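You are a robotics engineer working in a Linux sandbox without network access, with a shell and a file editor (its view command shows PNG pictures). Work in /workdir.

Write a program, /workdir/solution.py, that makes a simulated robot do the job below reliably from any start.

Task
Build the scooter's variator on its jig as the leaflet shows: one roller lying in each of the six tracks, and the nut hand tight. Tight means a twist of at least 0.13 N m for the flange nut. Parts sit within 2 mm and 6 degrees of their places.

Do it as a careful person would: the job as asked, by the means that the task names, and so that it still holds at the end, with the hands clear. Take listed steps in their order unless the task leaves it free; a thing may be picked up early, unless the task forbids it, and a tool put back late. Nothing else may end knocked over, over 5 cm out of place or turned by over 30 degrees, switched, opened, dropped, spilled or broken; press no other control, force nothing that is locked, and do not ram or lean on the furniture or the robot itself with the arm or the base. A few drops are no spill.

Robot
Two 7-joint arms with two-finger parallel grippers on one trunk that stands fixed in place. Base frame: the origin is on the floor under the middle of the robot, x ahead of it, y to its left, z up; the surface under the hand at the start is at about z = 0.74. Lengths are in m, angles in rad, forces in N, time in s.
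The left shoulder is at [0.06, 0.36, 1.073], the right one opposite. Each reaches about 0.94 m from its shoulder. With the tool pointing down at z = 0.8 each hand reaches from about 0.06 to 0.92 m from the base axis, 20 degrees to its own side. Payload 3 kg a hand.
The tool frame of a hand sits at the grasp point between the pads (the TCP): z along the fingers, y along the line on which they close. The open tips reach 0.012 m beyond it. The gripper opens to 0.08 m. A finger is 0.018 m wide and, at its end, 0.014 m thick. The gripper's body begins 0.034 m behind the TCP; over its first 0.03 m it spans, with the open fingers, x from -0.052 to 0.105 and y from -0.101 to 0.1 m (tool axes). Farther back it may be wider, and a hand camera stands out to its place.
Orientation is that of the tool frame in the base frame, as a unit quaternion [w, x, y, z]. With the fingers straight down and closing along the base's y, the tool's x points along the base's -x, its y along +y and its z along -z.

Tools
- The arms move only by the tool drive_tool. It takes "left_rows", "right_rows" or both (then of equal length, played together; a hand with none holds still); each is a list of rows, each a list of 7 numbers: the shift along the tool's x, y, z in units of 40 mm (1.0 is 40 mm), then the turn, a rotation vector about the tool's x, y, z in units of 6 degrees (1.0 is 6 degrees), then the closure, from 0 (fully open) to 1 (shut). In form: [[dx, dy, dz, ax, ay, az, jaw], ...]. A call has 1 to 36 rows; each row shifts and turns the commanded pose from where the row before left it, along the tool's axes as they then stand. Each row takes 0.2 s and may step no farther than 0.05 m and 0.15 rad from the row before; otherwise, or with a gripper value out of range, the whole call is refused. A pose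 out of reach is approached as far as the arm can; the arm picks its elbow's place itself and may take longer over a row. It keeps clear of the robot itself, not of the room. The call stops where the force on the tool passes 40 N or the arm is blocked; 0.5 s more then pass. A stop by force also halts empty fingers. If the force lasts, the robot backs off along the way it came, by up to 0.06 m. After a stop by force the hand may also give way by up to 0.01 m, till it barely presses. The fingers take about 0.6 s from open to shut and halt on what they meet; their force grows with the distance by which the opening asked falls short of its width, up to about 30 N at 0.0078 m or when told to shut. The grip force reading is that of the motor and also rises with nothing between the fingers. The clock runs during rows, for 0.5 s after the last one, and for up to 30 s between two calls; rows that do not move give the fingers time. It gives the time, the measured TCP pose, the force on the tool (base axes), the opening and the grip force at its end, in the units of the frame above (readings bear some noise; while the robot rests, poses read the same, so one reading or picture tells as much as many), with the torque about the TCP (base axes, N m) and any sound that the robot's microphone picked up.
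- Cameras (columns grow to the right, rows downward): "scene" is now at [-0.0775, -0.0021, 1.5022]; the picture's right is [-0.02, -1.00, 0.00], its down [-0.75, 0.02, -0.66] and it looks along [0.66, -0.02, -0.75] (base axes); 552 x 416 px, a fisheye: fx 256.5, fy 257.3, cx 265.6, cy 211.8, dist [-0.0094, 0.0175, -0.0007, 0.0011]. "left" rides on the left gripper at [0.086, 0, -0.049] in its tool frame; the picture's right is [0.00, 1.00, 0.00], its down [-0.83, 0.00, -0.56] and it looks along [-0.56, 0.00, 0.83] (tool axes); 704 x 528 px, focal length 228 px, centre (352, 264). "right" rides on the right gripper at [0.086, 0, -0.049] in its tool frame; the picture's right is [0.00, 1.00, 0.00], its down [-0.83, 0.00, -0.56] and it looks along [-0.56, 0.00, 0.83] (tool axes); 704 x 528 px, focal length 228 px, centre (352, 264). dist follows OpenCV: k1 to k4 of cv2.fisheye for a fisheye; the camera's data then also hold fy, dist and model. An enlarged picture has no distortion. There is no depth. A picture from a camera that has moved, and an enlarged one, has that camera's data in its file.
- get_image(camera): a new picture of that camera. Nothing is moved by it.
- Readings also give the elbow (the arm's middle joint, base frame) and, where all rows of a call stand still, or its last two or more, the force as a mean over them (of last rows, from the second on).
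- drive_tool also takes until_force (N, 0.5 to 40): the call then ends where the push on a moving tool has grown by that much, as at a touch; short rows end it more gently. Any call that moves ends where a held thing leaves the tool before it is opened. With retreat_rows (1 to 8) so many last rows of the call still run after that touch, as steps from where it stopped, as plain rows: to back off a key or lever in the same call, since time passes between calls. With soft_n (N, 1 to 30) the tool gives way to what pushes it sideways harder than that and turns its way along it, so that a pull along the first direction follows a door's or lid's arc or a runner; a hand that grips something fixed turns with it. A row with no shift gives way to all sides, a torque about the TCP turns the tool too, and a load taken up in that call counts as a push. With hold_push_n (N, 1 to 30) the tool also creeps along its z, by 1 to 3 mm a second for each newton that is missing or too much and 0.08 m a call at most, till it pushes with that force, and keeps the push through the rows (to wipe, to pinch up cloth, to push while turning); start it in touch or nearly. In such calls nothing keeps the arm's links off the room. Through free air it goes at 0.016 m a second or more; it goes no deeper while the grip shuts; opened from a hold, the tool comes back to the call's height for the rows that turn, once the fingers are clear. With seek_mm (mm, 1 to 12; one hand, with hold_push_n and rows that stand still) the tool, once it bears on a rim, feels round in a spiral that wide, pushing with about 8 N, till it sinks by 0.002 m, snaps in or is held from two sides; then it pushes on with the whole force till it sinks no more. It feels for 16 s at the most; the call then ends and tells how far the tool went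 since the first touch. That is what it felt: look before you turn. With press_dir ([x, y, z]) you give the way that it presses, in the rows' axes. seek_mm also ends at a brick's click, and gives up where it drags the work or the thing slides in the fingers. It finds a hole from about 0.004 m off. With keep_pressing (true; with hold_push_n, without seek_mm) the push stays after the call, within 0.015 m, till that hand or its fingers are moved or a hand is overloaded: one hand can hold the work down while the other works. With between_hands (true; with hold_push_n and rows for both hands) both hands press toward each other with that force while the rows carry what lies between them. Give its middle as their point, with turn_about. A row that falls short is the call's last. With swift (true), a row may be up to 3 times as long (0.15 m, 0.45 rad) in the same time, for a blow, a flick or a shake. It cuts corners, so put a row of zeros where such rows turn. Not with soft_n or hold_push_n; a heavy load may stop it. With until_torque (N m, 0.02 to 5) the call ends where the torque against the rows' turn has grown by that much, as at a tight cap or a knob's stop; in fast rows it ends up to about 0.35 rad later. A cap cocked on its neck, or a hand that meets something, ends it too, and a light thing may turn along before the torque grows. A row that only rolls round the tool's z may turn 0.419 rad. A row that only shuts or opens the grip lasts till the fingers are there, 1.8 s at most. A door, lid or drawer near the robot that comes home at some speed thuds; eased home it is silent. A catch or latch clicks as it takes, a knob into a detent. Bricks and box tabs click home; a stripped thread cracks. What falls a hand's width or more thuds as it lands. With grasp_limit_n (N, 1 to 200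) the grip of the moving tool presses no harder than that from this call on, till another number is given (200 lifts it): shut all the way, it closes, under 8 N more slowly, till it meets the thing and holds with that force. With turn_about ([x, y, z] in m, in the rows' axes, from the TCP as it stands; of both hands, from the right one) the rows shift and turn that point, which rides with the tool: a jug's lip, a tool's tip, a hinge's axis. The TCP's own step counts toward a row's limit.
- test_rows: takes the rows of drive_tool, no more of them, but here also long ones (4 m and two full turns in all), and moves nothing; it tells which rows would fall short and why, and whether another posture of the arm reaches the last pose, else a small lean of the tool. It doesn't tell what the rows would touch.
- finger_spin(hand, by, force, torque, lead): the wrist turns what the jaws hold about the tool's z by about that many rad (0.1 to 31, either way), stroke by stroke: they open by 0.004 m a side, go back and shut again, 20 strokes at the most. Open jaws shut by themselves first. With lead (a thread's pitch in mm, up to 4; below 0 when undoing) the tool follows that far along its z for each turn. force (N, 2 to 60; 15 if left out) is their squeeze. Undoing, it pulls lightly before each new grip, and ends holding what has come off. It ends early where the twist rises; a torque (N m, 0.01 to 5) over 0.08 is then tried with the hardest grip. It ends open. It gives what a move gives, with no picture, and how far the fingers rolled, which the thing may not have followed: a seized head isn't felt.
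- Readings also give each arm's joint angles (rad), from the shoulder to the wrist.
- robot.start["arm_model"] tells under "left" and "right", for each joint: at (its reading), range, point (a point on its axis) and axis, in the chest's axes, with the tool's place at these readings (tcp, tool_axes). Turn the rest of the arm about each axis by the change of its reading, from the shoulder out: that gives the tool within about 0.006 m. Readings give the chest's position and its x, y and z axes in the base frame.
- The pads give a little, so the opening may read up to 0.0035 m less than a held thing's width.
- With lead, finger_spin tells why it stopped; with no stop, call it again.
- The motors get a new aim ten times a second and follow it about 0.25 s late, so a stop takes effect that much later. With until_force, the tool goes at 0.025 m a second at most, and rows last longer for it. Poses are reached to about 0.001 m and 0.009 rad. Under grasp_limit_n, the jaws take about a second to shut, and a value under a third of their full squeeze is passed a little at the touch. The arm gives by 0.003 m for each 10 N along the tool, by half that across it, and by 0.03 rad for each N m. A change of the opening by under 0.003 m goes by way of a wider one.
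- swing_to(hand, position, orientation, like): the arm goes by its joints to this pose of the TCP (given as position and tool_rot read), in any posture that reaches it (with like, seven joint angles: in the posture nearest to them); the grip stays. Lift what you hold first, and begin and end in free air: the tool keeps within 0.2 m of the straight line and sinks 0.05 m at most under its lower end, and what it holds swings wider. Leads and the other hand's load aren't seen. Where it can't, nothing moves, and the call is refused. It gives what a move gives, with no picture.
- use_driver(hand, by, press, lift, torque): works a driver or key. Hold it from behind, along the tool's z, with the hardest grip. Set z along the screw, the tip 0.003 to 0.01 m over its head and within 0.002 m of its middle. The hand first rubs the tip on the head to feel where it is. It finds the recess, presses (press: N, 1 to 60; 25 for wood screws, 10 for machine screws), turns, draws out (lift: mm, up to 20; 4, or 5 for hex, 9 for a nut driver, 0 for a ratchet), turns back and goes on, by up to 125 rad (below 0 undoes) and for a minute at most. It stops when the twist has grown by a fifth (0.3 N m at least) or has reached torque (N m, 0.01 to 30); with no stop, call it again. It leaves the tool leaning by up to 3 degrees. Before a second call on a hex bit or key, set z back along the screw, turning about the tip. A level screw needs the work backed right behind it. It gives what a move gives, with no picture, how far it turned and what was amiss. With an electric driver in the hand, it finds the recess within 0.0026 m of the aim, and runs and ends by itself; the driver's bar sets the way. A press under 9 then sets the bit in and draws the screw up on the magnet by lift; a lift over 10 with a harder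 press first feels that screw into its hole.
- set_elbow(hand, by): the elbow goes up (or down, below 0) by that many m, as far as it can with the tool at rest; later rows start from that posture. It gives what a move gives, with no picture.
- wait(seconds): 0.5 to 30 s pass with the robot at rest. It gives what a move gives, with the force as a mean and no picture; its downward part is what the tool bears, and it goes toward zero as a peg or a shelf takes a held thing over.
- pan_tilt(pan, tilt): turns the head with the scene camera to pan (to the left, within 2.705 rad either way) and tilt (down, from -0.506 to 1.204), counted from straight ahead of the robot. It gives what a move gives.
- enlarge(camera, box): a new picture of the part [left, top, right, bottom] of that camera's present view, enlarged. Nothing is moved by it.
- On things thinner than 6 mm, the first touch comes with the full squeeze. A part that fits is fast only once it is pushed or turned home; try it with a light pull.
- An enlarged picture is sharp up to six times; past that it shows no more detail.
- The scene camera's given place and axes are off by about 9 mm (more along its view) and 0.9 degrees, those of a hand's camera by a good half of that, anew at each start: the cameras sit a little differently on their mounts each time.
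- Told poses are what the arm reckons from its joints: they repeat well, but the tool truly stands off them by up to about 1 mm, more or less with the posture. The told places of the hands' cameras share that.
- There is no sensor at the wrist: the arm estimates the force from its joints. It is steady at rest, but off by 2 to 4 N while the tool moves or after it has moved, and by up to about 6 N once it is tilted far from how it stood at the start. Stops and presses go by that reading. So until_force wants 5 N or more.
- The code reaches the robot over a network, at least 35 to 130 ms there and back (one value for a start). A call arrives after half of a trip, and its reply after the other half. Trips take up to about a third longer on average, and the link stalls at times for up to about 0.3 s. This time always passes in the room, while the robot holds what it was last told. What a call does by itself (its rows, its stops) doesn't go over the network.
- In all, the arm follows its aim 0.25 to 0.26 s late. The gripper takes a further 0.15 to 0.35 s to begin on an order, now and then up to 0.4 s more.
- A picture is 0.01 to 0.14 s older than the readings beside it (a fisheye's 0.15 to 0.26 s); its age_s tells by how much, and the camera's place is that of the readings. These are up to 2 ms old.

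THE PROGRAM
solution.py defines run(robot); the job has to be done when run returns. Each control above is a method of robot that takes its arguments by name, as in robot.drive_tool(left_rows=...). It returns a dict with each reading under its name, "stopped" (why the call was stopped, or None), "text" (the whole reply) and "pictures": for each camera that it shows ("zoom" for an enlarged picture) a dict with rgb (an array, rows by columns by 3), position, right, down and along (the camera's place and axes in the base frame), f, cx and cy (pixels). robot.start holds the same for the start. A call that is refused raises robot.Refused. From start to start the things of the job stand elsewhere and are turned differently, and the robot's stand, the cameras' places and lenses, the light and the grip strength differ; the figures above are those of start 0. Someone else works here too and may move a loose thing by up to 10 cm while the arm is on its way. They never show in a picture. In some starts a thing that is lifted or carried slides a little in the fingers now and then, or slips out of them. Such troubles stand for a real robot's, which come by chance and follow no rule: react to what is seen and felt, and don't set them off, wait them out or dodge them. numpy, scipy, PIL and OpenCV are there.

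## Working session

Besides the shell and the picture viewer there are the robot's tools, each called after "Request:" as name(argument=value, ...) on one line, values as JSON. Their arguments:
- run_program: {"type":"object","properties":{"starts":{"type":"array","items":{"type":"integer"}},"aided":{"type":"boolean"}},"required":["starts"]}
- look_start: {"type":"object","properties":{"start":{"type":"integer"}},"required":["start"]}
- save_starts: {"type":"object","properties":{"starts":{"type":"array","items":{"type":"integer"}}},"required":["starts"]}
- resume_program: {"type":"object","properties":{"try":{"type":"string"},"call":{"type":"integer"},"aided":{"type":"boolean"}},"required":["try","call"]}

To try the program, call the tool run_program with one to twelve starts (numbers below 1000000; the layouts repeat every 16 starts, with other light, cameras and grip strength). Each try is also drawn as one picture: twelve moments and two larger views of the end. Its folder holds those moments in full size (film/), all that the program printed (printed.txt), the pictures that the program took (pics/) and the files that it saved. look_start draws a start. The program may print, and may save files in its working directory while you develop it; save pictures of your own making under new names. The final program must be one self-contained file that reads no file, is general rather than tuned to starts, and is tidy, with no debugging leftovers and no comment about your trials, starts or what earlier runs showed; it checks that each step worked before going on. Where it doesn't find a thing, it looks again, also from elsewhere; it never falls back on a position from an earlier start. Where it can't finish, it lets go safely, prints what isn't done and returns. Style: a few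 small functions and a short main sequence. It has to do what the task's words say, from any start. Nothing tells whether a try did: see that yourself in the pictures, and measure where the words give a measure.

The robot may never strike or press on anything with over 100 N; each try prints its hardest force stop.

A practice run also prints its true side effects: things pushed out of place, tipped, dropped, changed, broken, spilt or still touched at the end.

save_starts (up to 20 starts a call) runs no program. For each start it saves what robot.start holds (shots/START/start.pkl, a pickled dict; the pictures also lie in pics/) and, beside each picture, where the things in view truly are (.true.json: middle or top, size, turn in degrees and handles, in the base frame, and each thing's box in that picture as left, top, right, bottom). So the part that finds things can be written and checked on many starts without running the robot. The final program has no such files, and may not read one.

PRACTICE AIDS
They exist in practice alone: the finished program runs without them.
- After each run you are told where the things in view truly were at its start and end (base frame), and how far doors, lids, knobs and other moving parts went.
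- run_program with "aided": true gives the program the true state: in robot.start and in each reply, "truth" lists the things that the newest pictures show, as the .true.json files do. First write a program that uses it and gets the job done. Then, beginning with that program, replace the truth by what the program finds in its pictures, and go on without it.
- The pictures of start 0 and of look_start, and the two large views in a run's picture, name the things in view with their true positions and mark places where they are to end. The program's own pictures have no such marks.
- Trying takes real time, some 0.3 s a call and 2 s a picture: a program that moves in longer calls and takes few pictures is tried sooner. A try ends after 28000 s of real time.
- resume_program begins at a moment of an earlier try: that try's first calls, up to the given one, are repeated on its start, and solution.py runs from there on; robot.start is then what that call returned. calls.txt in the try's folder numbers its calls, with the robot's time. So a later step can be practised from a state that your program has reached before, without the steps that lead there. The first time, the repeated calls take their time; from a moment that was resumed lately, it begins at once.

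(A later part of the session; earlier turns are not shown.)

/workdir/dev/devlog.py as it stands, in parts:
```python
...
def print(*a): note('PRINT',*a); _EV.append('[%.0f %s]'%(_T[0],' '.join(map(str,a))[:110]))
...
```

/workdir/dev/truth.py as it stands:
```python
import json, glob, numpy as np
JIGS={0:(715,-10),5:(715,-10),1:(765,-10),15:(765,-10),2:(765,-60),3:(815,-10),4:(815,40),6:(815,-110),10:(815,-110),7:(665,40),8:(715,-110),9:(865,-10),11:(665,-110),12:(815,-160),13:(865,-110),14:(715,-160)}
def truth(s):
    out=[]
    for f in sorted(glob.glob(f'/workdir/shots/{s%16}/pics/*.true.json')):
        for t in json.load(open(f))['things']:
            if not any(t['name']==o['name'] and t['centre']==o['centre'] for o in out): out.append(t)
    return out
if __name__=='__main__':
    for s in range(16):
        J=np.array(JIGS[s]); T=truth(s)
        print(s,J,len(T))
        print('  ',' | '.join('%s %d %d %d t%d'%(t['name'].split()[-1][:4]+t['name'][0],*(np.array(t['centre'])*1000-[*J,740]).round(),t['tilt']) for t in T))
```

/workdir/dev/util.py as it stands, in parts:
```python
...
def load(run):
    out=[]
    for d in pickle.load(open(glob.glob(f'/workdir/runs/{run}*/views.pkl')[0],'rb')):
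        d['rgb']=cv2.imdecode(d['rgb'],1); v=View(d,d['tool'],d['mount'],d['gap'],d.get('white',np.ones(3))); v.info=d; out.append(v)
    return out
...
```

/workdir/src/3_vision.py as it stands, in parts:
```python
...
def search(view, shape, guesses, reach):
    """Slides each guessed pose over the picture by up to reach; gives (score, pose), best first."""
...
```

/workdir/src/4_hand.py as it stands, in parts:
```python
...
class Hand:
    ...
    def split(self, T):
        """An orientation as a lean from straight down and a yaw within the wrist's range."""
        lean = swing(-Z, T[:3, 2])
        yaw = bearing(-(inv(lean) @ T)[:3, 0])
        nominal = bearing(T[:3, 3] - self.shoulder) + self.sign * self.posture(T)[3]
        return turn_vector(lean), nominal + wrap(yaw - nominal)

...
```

View /tmp/m.png

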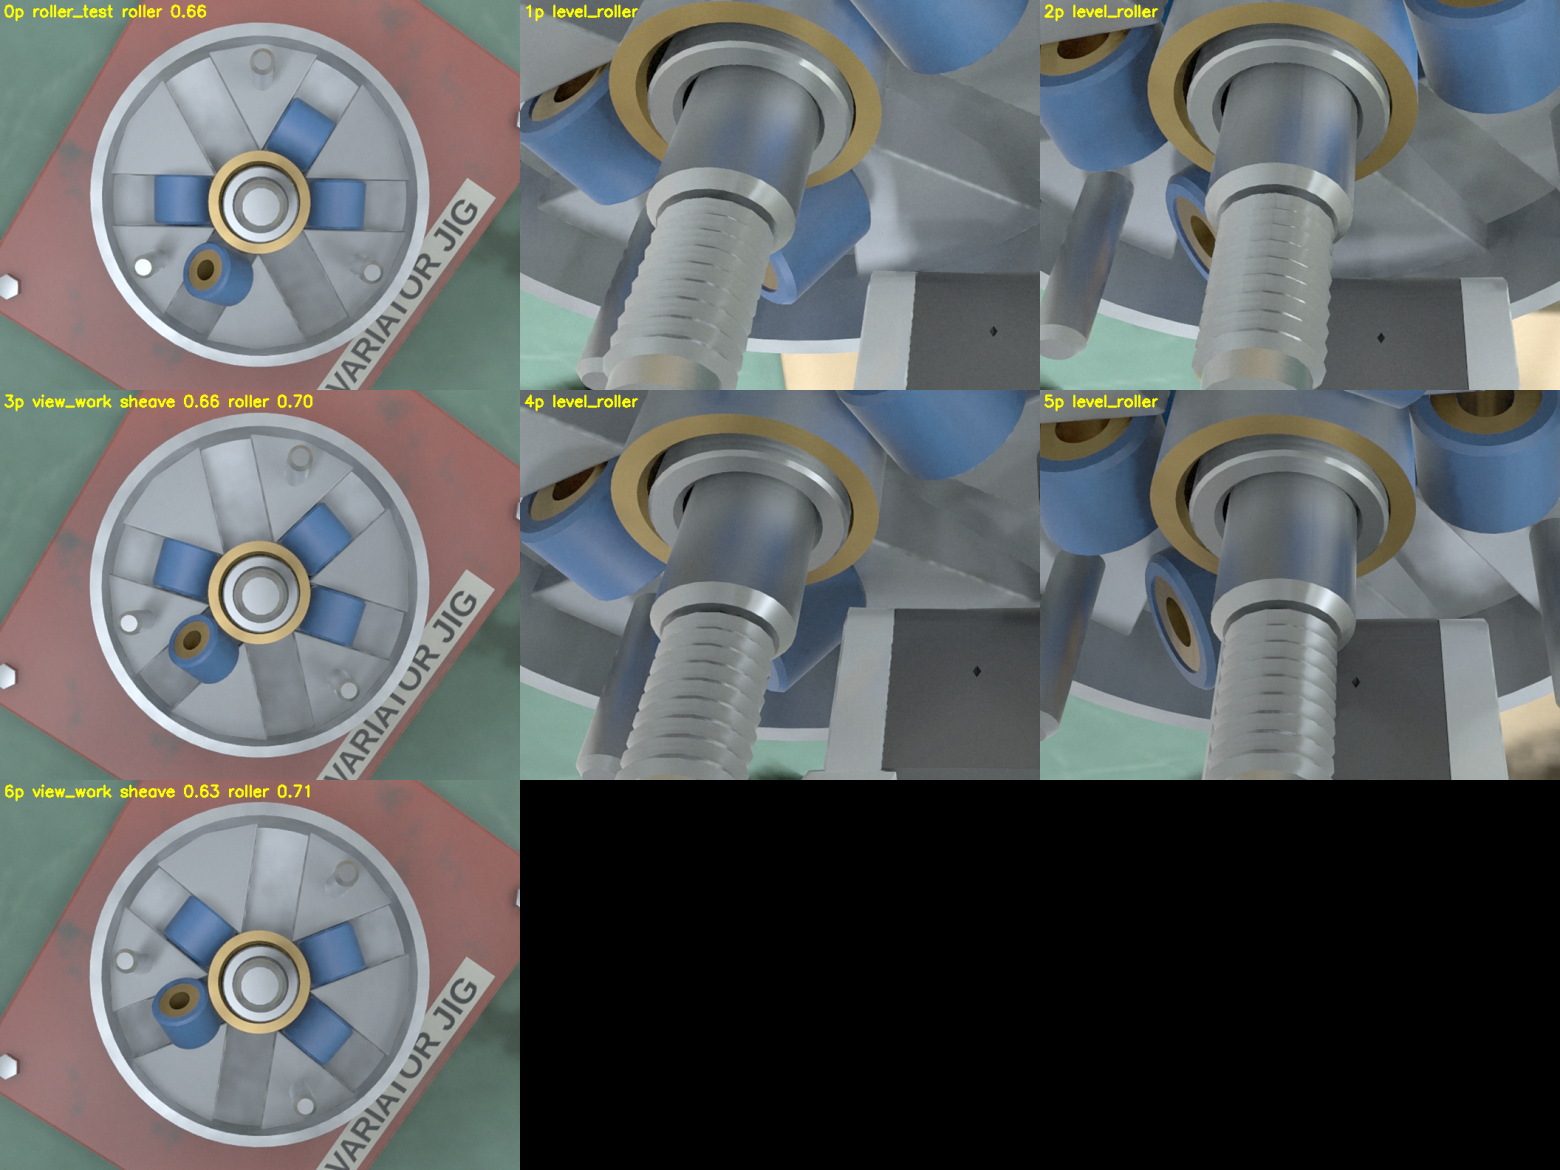

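```bash
cd /workdir; cat > /tmp/t.py <<'EOF'
import re,glob,numpy as np
np.set_printoptions(precision=2,suppress=True)
R={}
for f in glob.glob('runs/018_*/log.txt'):
    prev=None
    for l in open(f):
        m=re.search(r' [lr] (\S+) (\d+) \[(.*?)\] err \[(.*?)\]',l)
        if not m: continue
        e=np.array(m[4].split(),float); cur=(m[1],e,'STOP' in l)
        if prev and (cur[0].startswith('feel') or cur[0].startswith('set_gap<let_go<lay') or cur[0].startswith('move<lay')) and not cur[2] and not prev[2]: R.setdefault(cur[0],[]).append((prev[1],e))
        prev=cur
for k,v in R.items():
    v=np.array(v); a,b=v[:,0,:2].ravel(),v[:,1,:2].ravel()
    print(k,len(v),'sd before %.2f after %.2f slope %.2f resid %.2f max %.2f'%(a.std(),b.std(),(a@b)/(a@a),(b-a*(a@b)/(a@a)).std(),abs(b).max()),'z',v[:,1,2].mean().round(2),v[:,1,2].std().round(2))
EOF
python3 /tmp/t.py; grep -h "PICK roller" runs/018_*/log.txt | sed 's/.*PICK roller//; s/goal.*held/held/' | head -40; grep -h -A1 "fit regard.*roller" runs/018_*/log.txt | grep held | sed 's/.*held//' | head -40
```

```text
feel<pick<pick 44 sd before 0.39 after 0.42 slope 0.52 resid 0.38 max 1.06 z -0.03 0.51
feel<lower<slide_on_shaft 15 sd before 0.35 after 0.40 slope 0.33 resid 0.39 max 1.07 z 0.27 0.45
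move<lay_roller<build_in 19 sd before 0.43 after 0.31 slope 0.33 resid 0.28 max 0.67 z 0.05 0.39
feel<lay_roller<build_in 16 sd before 0.31 after 0.36 slope 0.51 resid 0.33 max 0.74 z 1.05 0.52
set_gap<let_go<lay_roller 16 sd before 0.36 after 0.46 slope 0.43 resid 0.44 max 1.10 z -0.15 0.55
feel<set_down<put_away 3 sd before 0.37 after 0.41 slope 0.14 resid 0.39 max 0.64 z 0.4 0.11
feel<lower<plug_bush 10 sd before 0.46 after 0.35 slope 0.69 resid 0.21 max 0.89 z 2.21 1.74
feel<set_down<fetch 1 sd before 0.52 after 0.37 slope 0.68 resid 0.02 max 0.71 z 0.46 0.0
 right cost 3.43 w 13 lean 2 tip -0 -> lean 0 tip 0 held [ 7.   0.  14.5] gz 74.4
 right cost 3.74 w 13 lean 15 tip 15 -> lean 0 tip 0 held [-7.   0.  14.5] gz 74.3
 right cost 3.93 w 13 lean 15 tip 15 -> lean 0 tip -0 held [-7.   0.  14.5] gz 74.2
 left cost 3.95 w 13 lean 0 tip -0 -> lean 0 tip -0 held [-7.   0.  14.5] gz 74.4
 left cost 3.12 w 13 lean 2 tip -0 -> lean 0 tip -0 held [ 7.   0.  14.5] gz 74.5
 right cost 4.64 w 13 lean 15 tip 15 -> lean 0 tip -0 held [-7.   0.  14.5] gz 74.3
 right cost 4.11 w 13 lean 15 tip -15 -> lean 0 tip -0 held [-4.5  0.  14. ] gz 8.5
 right cost 6.55 w 13 lean 30 tip 30 -> lean 0 tip 0 held [ 7.   0.  14.5] gz 74.3
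 right cost 3.14 w 13 lean 0 tip -0 -> lean 0 tip -0 held [ 7.   0.  14.5] gz 74.3
 right cost 3.30 w 13 lean 15 tip 15 -> lean 0 tip -0 held [-7.   0.  14.5] gz 74.6
 right cost 3.54 w 13 lean 15 tip 15 -> lean 0 tip -0 held [ 7.   0.  14.5] gz 74.3
 right cost 4.20 w 13 lean 15 tip 15 -> lean 0 tip -0 held [-7.   0.  14.5] gz 74.4
 right cost 3.10 w 13 lean 1 tip -0 -> lean 0 tip -0 held [ 7.   0.  14.5] gz 74.5
 right cost 3.50 w 13 lean 15 tip 15 -> lean 0 tip -0 held [-7.   0.  14.5] gz 74.2
 right cost 3.20 w 13 lean 1 tip -0 -> lean 0 tip 0 held [ 7.   0.  14.5] gz 74.3
 right cost 3.43 w 13 lean 15 tip 15 -> lean 0 tip 0 held [-7.   0.  14.5] gz 74.2
 right cost 3.13 w 13 lean 0 tip -0 -> lean 0 tip -0 held [-7.   0.  14.5] gz 74.3
 right cost 4.91 w 16 lean 28 tip 28 -> lean 30 tip 30 held [-2.33  0.    8.75] gz 8.5
 right cost 3.09 w 13 lean 2 tip -0 -> lean 0 tip -0 held [-7.   0.  14.5] gz 74.4
 right cost 4.20 w 13 lean 2 tip -0 -> lean 0 tip 0 held [ 7.   0.  14.5] gz 74.4
 right cost 4.36 w 13 lean 2 tip -0 -> lean 0 tip 0 held [ 7.   0.  14.5] gz 74.8
 right cost 21.01 w 17.00 lean 21 tip -15 -> lean 18 tip 6 held [ 7.  -0.  13.5] gz 9.9
 right cost 20.02 w 17.00 lean 21 tip -15 -> lean 13 tip -2 held [ 7.  -0.  13.5] gz 9.9
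 right cost 23.54 w 17.00 lean 21 tip -15 -> lean 19 tip 6 held [ 7.  -0.  13.5] gz 9.9
 right cost 21.56 w 17.00 lean 15 tip 15 -> lean 48 tip 43 held [-7.  -0.  13.5] gz 9.9
 True [ 6.04 -0.23 14.93] change [-0.32 -0.23  0.18] [ 0.93 -0.01  0.35]
 False [-6.94  0.   15.24] change [0. 0. 0.] [0. 0. 0.]
 True [-6.12 -0.13 15.1 ] change [ 0.5  -0.13  0.18] [0.   0.01 0.06]
 True [-4.76 -0.07 13.32] change [ 1.69 -0.07 -0.63] [-0.09 -0.   -0.54]
 True [-6.74  0.22 14.43] change [-1.99  0.28  1.11] [ 0.36 -0.03 -0.23]
 True [ 7.19  0.25 14.34] change [-0.18  0.25  0.34] [-1.37 -0.06 -0.85]
 False [-7.37  0.   14.23] change [0. 0. 0.] [0. 0. 0.]
 True [ 7.32 -0.02 14.36] change [ 0.09 -0.02  0.17] [-0.3   0.    0.16]
 True [ 7.35  0.13 14.3 ] change [-0.28  0.13  0.16] [ 0.01 -0.    0.31]
 True [-6.58  0.16 13.69] change [ 0.58  0.16 -0.14] [-0.74  0.01 -0.74]
 True [ 7.16  0.17 14.24] change [-0.03  0.17  0.03] [-0.13 -0.04  0.4 ]
 True [-6.6   0.45 14.31] change [ 0.71  0.45 -0.2 ] [-1.66 -0.01 -0.57]
 True [ 7.3   0.32 14.97] change [0.46 0.32 0.43] [-2.38  0.    1.2 ]
 True [-6.67  0.1  14.51] change [ 0.89  0.1  -0.3 ] [ 1.22  0.03 -0.26]
 True [ 6.99  0.15 14.52] change [-0.19  0.15  0.19] [-0.7  -0.03 -0.52]
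 True [-4.3   0.43 13.63] change [ 1.65  0.43 -0.61] [-1.9  -0.02 -1.25]
 True [-5.37  0.22 13.95] change [-1.06 -0.21  0.32] [ 0.95 -0.05 -0.42]
 True [-6.79 -0.07 14.18] change [ 0.26 -0.07 -0.2 ] [-0.03 -0.03  0.88]
 True [-3.52  0.1   8.84] change [-0.03  0.1   0.5 ] [0.14 2.35 0.06]
 True [-5.23  0.13 13.96] change [ 1.15  0.13 -0.25] [ 0.07  0.01 -0.06]
 True [ 7.38 -0.24 14.74] change [ 0.19 -0.24 -0.08] [ 0.51 -0.05 -0.59]
 True [ 6.72 -0.12 14.28] change [-0.44 -0.12 -0.05] [ 0.59 -0.01  0.41]
 True [ 6.53 -0.14 14.49] change [-0.19 -0.02  0.21] [ 0.   -0.03  0.05]
```

```bash
cd /workdir; grep -n "PRINT\|STOP" runs/018_start41/log.txt | cut -c1-250 | tail -22; grep -n "PICK" runs/018_start41/log.txt | cut -c1-200
```

```text
164: 209.7 c103  PRINT Setback: the steel sleeve could not be brought into a good grip.
204: 289.5 c130  PRINT Setback: the fingers missed the steel sleeve.
271: 402.2 c174  PRINT Setback: the steel sleeve could not be brought into a good grip.
327: 504.1 c211  PRINT Setback: the steel sleeve could not be brought into a good grip.
382: 597.4 c247  PRINT Setback: the steel sleeve could not be brought into a good grip.
441: 711.1 c286  PRINT Setback: the steel sleeve could not be brought into a good grip.
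463: 763.3 c304      l travel<carry<slide_on_shaft 57 [850.   26.7 888.5] err [-6.2  34.16 12.76] 32.6 gap 19.0 F [ 1.8 -3.9  0.1] Mz 0.22 st 0.55 STOP out of reach 
464: 763.3 c304  PRINT Setback: the left hand was stopped: out of reach.
465: 764.7 c305      l travel<carry<set_down 10 [809.3   8.  876.2] err [102.33  49.38  79.  ] 21.1 gap 19.0 F [ 0.8 -2.8  0.2] Mz 0.00 st 0.27 STOP out of reach 
466: 764.7 c305  PRINT Setback: the left hand was stopped: out of reach.
467: 764.7 c305  PRINT Not done: the nut is not tight; parts not built in: steel sleeve (1), sliding sheave (1), roller (6), ramp plate (1), guide bush (3), bright washer (1), flange nut (1).
468: 765.9 c306      l travel<carry<set_down 10 [796.2   4.6 873.1] err [104.06  47.05  76.14] 28.2 gap 19.0 F [ 1.8 -3.3 -0.6] Mz 0.28 st 0.19 STOP out of reach 
97:  92.6 c59   PICK dark shim left cost 8.47 w 27 lean 38 tip 38 -> lean 38 tip 38 goal [864.78  -9.38 812.  ] ax[0. 0. 1.] yaw 167.1 held [-1.08  0.    6.32] gz 73.0
199: 281.6 c126  PICK steel sleeve right cost 15.00 w 20 lean 44 tip 44 -> lean 38 tip -38 goal [864.78  -9.38 796.  ] ax[0. 0. 1.] yaw 32.1 held [-1.42  0.   11.44] gz 70.0
458: 738.5 c297  PICK steel sleeve left cost 8.86 w 20 lean 37 tip 37 -> lean 38 tip 38 goal [864.78  -9.38 796.  ] ax[0. 0. 1.] yaw 167.1 held [-1.66  0.   15.38] gz 70.0
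```

```bash
cd /workdir; cat dev/t_plan.py; python3 - <<'EOF'
import pickle,glob,numpy as np
s=pickle.load(open(glob.glob('shots/0/start.pkl')[0],'rb'))
for j in s['arm_model']['right']['joints'] if 'joints' in s['arm_model']['right'] else s['arm_model']['right'].items(): print(j)
EOF
```

```text
import sys; sys.path.insert(0,'/workdir/dev')
import time; t0=time.time()
from util import *
from truth import *
from multiprocessing import Pool
print('import',time.time()-t0,{k.name:len(v) for k,v in GRIPS.items()})
class R: start={f'{s}_{k}':v for s in ('left','right') for k,v in (('position',[.4,0,1]),('tool_rot',[0,0,1,0]))}
def lean(T): return '%.0f/%.0f'%(angle_between(T[:3,2],-Z),np.degrees(np.arcsin(T[2,0])))
def scene(s):
    f=f'/tmp/scene{s}.pkl'
    B=Bench([Hand(R,'right'),Hand(R,'left')]); names={x.name:x for x in list(ORDER)+[BOARD]}
    try: J,bo,si=pickle.load(open(f,'rb'))
    except Exception:
        V,J=tiles(s); J=raised(J['right'],740-J['right'][2,3]); B.set_jig(J)
        wide=[v for v in V if 1/v.scale(v.info['point'])>0.7]
        for v in wide: B.find_board(v,1 if v.info['side']=='left' else -1)
        rc=B.recognise; B.recognise=lambda v,*a:(lambda p:(p.score>.66 and p.shape.period==120 and B.sightings.append(p),p)[1])(rc(v,*a))
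        for v in V:
            if v not in wide: B.find_parts(v)
        bo={k:p.pose for k,p in B.boards.items()}; si=[(p.shape.name,p.pose,p.score) for p in B.loose]; pickle.dump((J,bo,si),open(f,'wb'))
    B.set_jig(J); B.boards={k:Part(BOARD,T) for k,T in bo.items()}; B.sightings=[Part(names[n],T,sc) for n,T,sc in si]
    return B
def fake_turn(B,angle):
    sh,=B.fitted(SHEAVE); B.move_built(sh,sh.pose@turn(Z*angle)); B.log.append('T%.0f'%angle)
import util; util.turn_sheave=fake_turn
def one(s):
    B=scene(s); out=['== %d'%s]; B.log=[]
    for shape in [x for x in ORDER for _ in range(ORDER[x])]:
        t0=time.process_time(); line=shape.name.split()[-1][:4]; B.log=[]
        if shape in ON_SHEAVE: bring_seat_near(B,shape); line+=''.join(B.log)
        t1=time.process_time()-t0
        goals=[g for seat in B.free_seats(shape) for g in releases(shape,seat)]
        p=None
        for k in range(4):
            parts=[p for p in B.loose if p.shape is shape]
            if not parts: line+=' none'; break
            p=choose(B,parts,goals)
            if not p: line+=' NO PLAN'; B.forget(parts[0].middle,1); break
            line+=' %s%.0f %s>%s'%(p.hand.side[0],p.cost,lean(p.start@p.grip.tool),lean(p.goal@p.grip.tool))+' PINCH'*bool(p.grip.cost==0 and p.grip.width==2*shape.radius+1)
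            B.forget(p.part.middle,1)
            if not p.stopover: break
            line+=' STAGE(t%.0f)'%angle_between(p.goal[:3,2],Z); B.sightings.append(B.settled(shape,p.goal))
        g=p.goal if p else goals[0][1]
        seat=min(B.free_seats(shape),key=lambda T:norm(apply(T,shape.middle)-apply(g,shape.middle)))
        if shape is ROLLER: line+=' up%.1f'%(apply(g,shape.middle)-apply(seat,shape.middle))[2]
        if shape is SHEAVE: seat=placed(g,seat[:3,3])
        B.built.append(Part(shape,seat)); t=time.process_time()-t0; out+=[line+(' %.0f/%.0fs'%(t1,t) if t>4 else '')]*bool(not p or p.cost>8 or k>0 or shape is ROLLER or B.log)
    h,g,m,l=plan_strokes(B); out.append('strokes %s %d..%d tip %.0f'%(h.side,m,l,np.degrees(np.arcsin(g.tool[2,0]))))
    return ' | '.join(out)
if __name__=='__main__':
    for o in Pool(2).imap(one,[int(a) for a in sys.argv[1:]] or range(16)): print(o,flush=True)
('at', [0.11676, -0.2056, 0.11135, 2.15339, 0.02496, 1.19276, 0.2166])
('range', [[-2.86234, 2.86234], [-1.72788, 1.72788], [-2.86234, 2.86234], [0.10472, 3.03687], [-2.86234, 2.86234], [-0.57596, 3.12414], [-3.64774, 2.07694]])
('point', [[0.06, -0.36, 0.0], [0.06, -0.36, 0.0], [-0.004, -0.3675, 0.3093], [0.0746, -0.3491, 0.3261], [0.4524, -0.2638, 0.2609], [0.4524, -0.2638, 0.2609], [0.5383, -0.2448, 0.1539]])
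('axis', [[0.0, 0.0, 1.0], [-0.1165, 0.9932, 0.0], [-0.2027, -0.0238, 0.979], [-0.2238, 0.9744, -0.0227], [0.9076, 0.1999, -0.3693], [-0.2149, 0.9766, 0.0005], [-0.0003, 0.0004, -1.0]])
('slides', [False, False, False, False, False, False, False])
('tcp', [0.5383, -0.2448, 0.0539])
('tool_axes', [[-1.0, 0.0, 0.0003], [0.0, 1.0, 0.0004], [-0.0003, 0.0004, -1.0]])
```

```bash
cd /workdir; sed -n '450,468p' runs/018_start41/log.txt | cut -c1-230; grep -n "30[2-6]" runs/018_start41/calls.txt | cut -c1-300 | tail -6;  sed -n '110,130p' runs/018_start41/log.txt | cut -c1-230
```

```text
 727.9 c294    look 149 right view_work [864.78  -9.38 812.  ] 52
 727.9 c294    fit check_seat 149 steel sleeve 0.15 [865.22  -8.18 828.86] ax[-0. -0.  1.] yaw 62.3
 727.9 c294  CHECK steel sleeve False missing 1 [] strays []
 727.9 c294  CHOOSE cpu 0.04 ('left', np.float64(9.9), array([810.29, 292.91, 765.85]), False)
 733.2 c295      r travel<park<inspect 22 [ 400.  -480.2 1000.1] err [ 0.  -0.2  0.1] 0.1 gap 44.8 F [-0.4  0.5 -0.1] Mz 0.02 st 0.71  
 738.5 c296      l travel<inspect<fetch 21 [806.2 280.  821.1] err [-0.5  -0.35 -0.05] 0.2 gap 27.0 F [-0.1  0.  -0.6] Mz 0.07 st 0.06  
 738.5 c297    look 150 left inspect [810.29 292.91 765.85] 35.00
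 738.5 c297  inspect steel sleeve 0.65 [810.9  292.44 750.37] ax[-0.   -0.01  1.  ] yaw 0.3 moved [ 0.59 -0.62 -1.48]
 738.5 c297  PICK steel sleeve left cost 8.86 w 20 lean 37 tip 37 -> lean 38 tip 38 goal [864.78  -9.38 796.  ] ax[0. 0. 1.] yaw 167.1 held [-1.66  0.   15.38] gz 70.0
 748.2 c299      l travel<pick<pick 41 [808.8 299.2 812.2] err [ 0.24 -0.75 -0.36] 0.4 gap 27.0 F [-0.3 -1.4  0.7] Mz -0.07 st 0.27  
 750.2 c300      l feel<pick<pick 7 [808.8 300.1 777.6] err [0.11 0.12 0.04] 0.4 gap 27.0 F [-0.3 -1.3  2.2] Mz 0.00 st 0.28  
 751.2 c301      l set_gap<pick<pick 1 [808.6 300.6 777.2] err [-0.09  0.62 -0.36] 0.3 gap 19.0 F [-0.1 -1.7  0.6] Mz 0.00 st 0.29  
 752.5 c302      l move<pick<pick 4 [808.4 300.2 797.5] err [-0.22  0.24 -0.06] 0.3 gap 19.0 F [-0.5 -2.8  0.6] Mz 0.00 st 0.28  
 763.3 c304      l travel<carry<slide_on_shaft 57 [850.   26.7 888.5] err [-6.2  34.16 12.76] 32.6 gap 19.0 F [ 1.8 -3.9  0.1] Mz 0.22 st 0.55 STOP out of reach 
 763.3 c304  PRINT Setback: the left hand was stopped: out of reach.
 764.7 c305      l travel<carry<set_down 10 [809.3   8.  876.2] err [102.33  49.38  79.  ] 21.1 gap 19.0 F [ 0.8 -2.8  0.2] Mz 0.00 st 0.27 STOP out of reach 
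 764.7 c305  PRINT Setback: the left hand was stopped: out of reach.
 764.7 c305  PRINT Not done: the nut is not tight; parts not built in: steel sleeve (1), sliding sheave (1), roller (6), ramp plate (1), guide bush (3), bright washer (1), flange nut (1).
 765.9 c306      l travel<carry<set_down 10 [796.2   4.6 873.1] err [104.06  47.05  76.14] 28.2 gap 19.0 F [ 1.8 -3.3 -0.6] Mz 0.28 st 0.19 STOP out of reach 
137:137 306.6 s enlarge
302:302 752.5 s drive_tool
303:303 760.3 s drive_tool
304:304 763.3 s drive_tool
305:305 764.7 s drive_tool
306:306 765.9 s drive_tool
 113.1 c69       l move<let_go<slide_on_shaft 5 [861.1  -8.4 865.2] err [-0.57  0.18  0.41] 0.3 gap 32.3 F [-0.6 -3.4  0.3] Mz 0.09 st 0.66  
 120.3 c70       l travel<view_work<check_work 33 [775.3  30.9 884.7] err [-0.01 -0.23  0.84] 0.2 gap 45.2 F [ 1.4 -0.3  1.3] Mz -0.05 st 0.73  
 120.3 c71     look 34 left view_work [864.78  -9.38 812.  ] 52
 120.3 c71     fit check_seat 34 dark shim 0.81 [864.78  -9.62 786.87] ax[ 0.01 -0.    1.  ] yaw 61.5
 120.3 c71   CHECK dark shim True missing 0 [([0.0, -0.2, 47.9], 1.0)] strays []
 120.3 c71   CHOOSE cpu 0.04 ('left', np.float64(8.4), array([810.84, 291.79, 765.87]), False)
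 126.5 c72       l travel<inspect<fetch 25 [522.2 358.  821.9] err [-0.42  0.61  0.73] 0.3 gap 27.4 F [ 0.1 -0.1  0.5] Mz -0.05 st 0.91  
 126.5 c73     look 35 left inspect [810.84 291.79 765.87] 35.00
 126.5 c74     look 36 left inspect [810.84 291.79 765.87] 130
 126.5 c74   inspect NOT FOUND
 126.5 c74   CHOOSE cpu 1.77 ('right', np.float64(17.3), array([640.22, 161.58, 749.99]), False)
 133.4 c75       l travel<park<inspect 22 [ 400.5  479.9 1000.5] err [ 0.52 -0.06  0.53] 0.3 gap 27.4 F [ 0.   0.6 -0.8] Mz -0.15 st 0.68  
 141.6 c76       r travel<inspect<fetch 34 [625.7 159.8 809.4] err [-0.38 -0.22 -0.6 ] 0.3 gap 26.6 F [ 0.1  0.7 -0.1] Mz 0.08 st 0.43  
 141.6 c77     look 37 right inspect [640.22 161.58 749.99] 35.00
 141.6 c78     look 38 right inspect [640.22 161.58 749.99] 130
 141.6 c78   inspect NOT FOUND
 151.3 c79       r travel<park<scan 35 [ 400.1 -480.1 1000.3] err [ 0.1 -0.1  0.3] 0.4 gap 26.6 F [ 0.2 -0.4  0.1] Mz -0.02 st 0.68  
 156.4 c80       l travel<scan<find 18 [772.5 159.8 957.4] err [-0.78 -0.3   0.91] 0.2 gap 79.8 F [ 0.1  1.6 -0.5] Mz -0.04 st 0.66  
 156.4 c81     look 39 left scan [724.43 161.29 740.  ] 125
 156.4 c82     look 40 left scan [874.43 161.6  740.  ] 125
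 156.4 c82   scan 170.95 cpu 1.96 [('plate', 0.83, 795, 211, 768), ('washer', 0.81, 695, 247, 763)]
```

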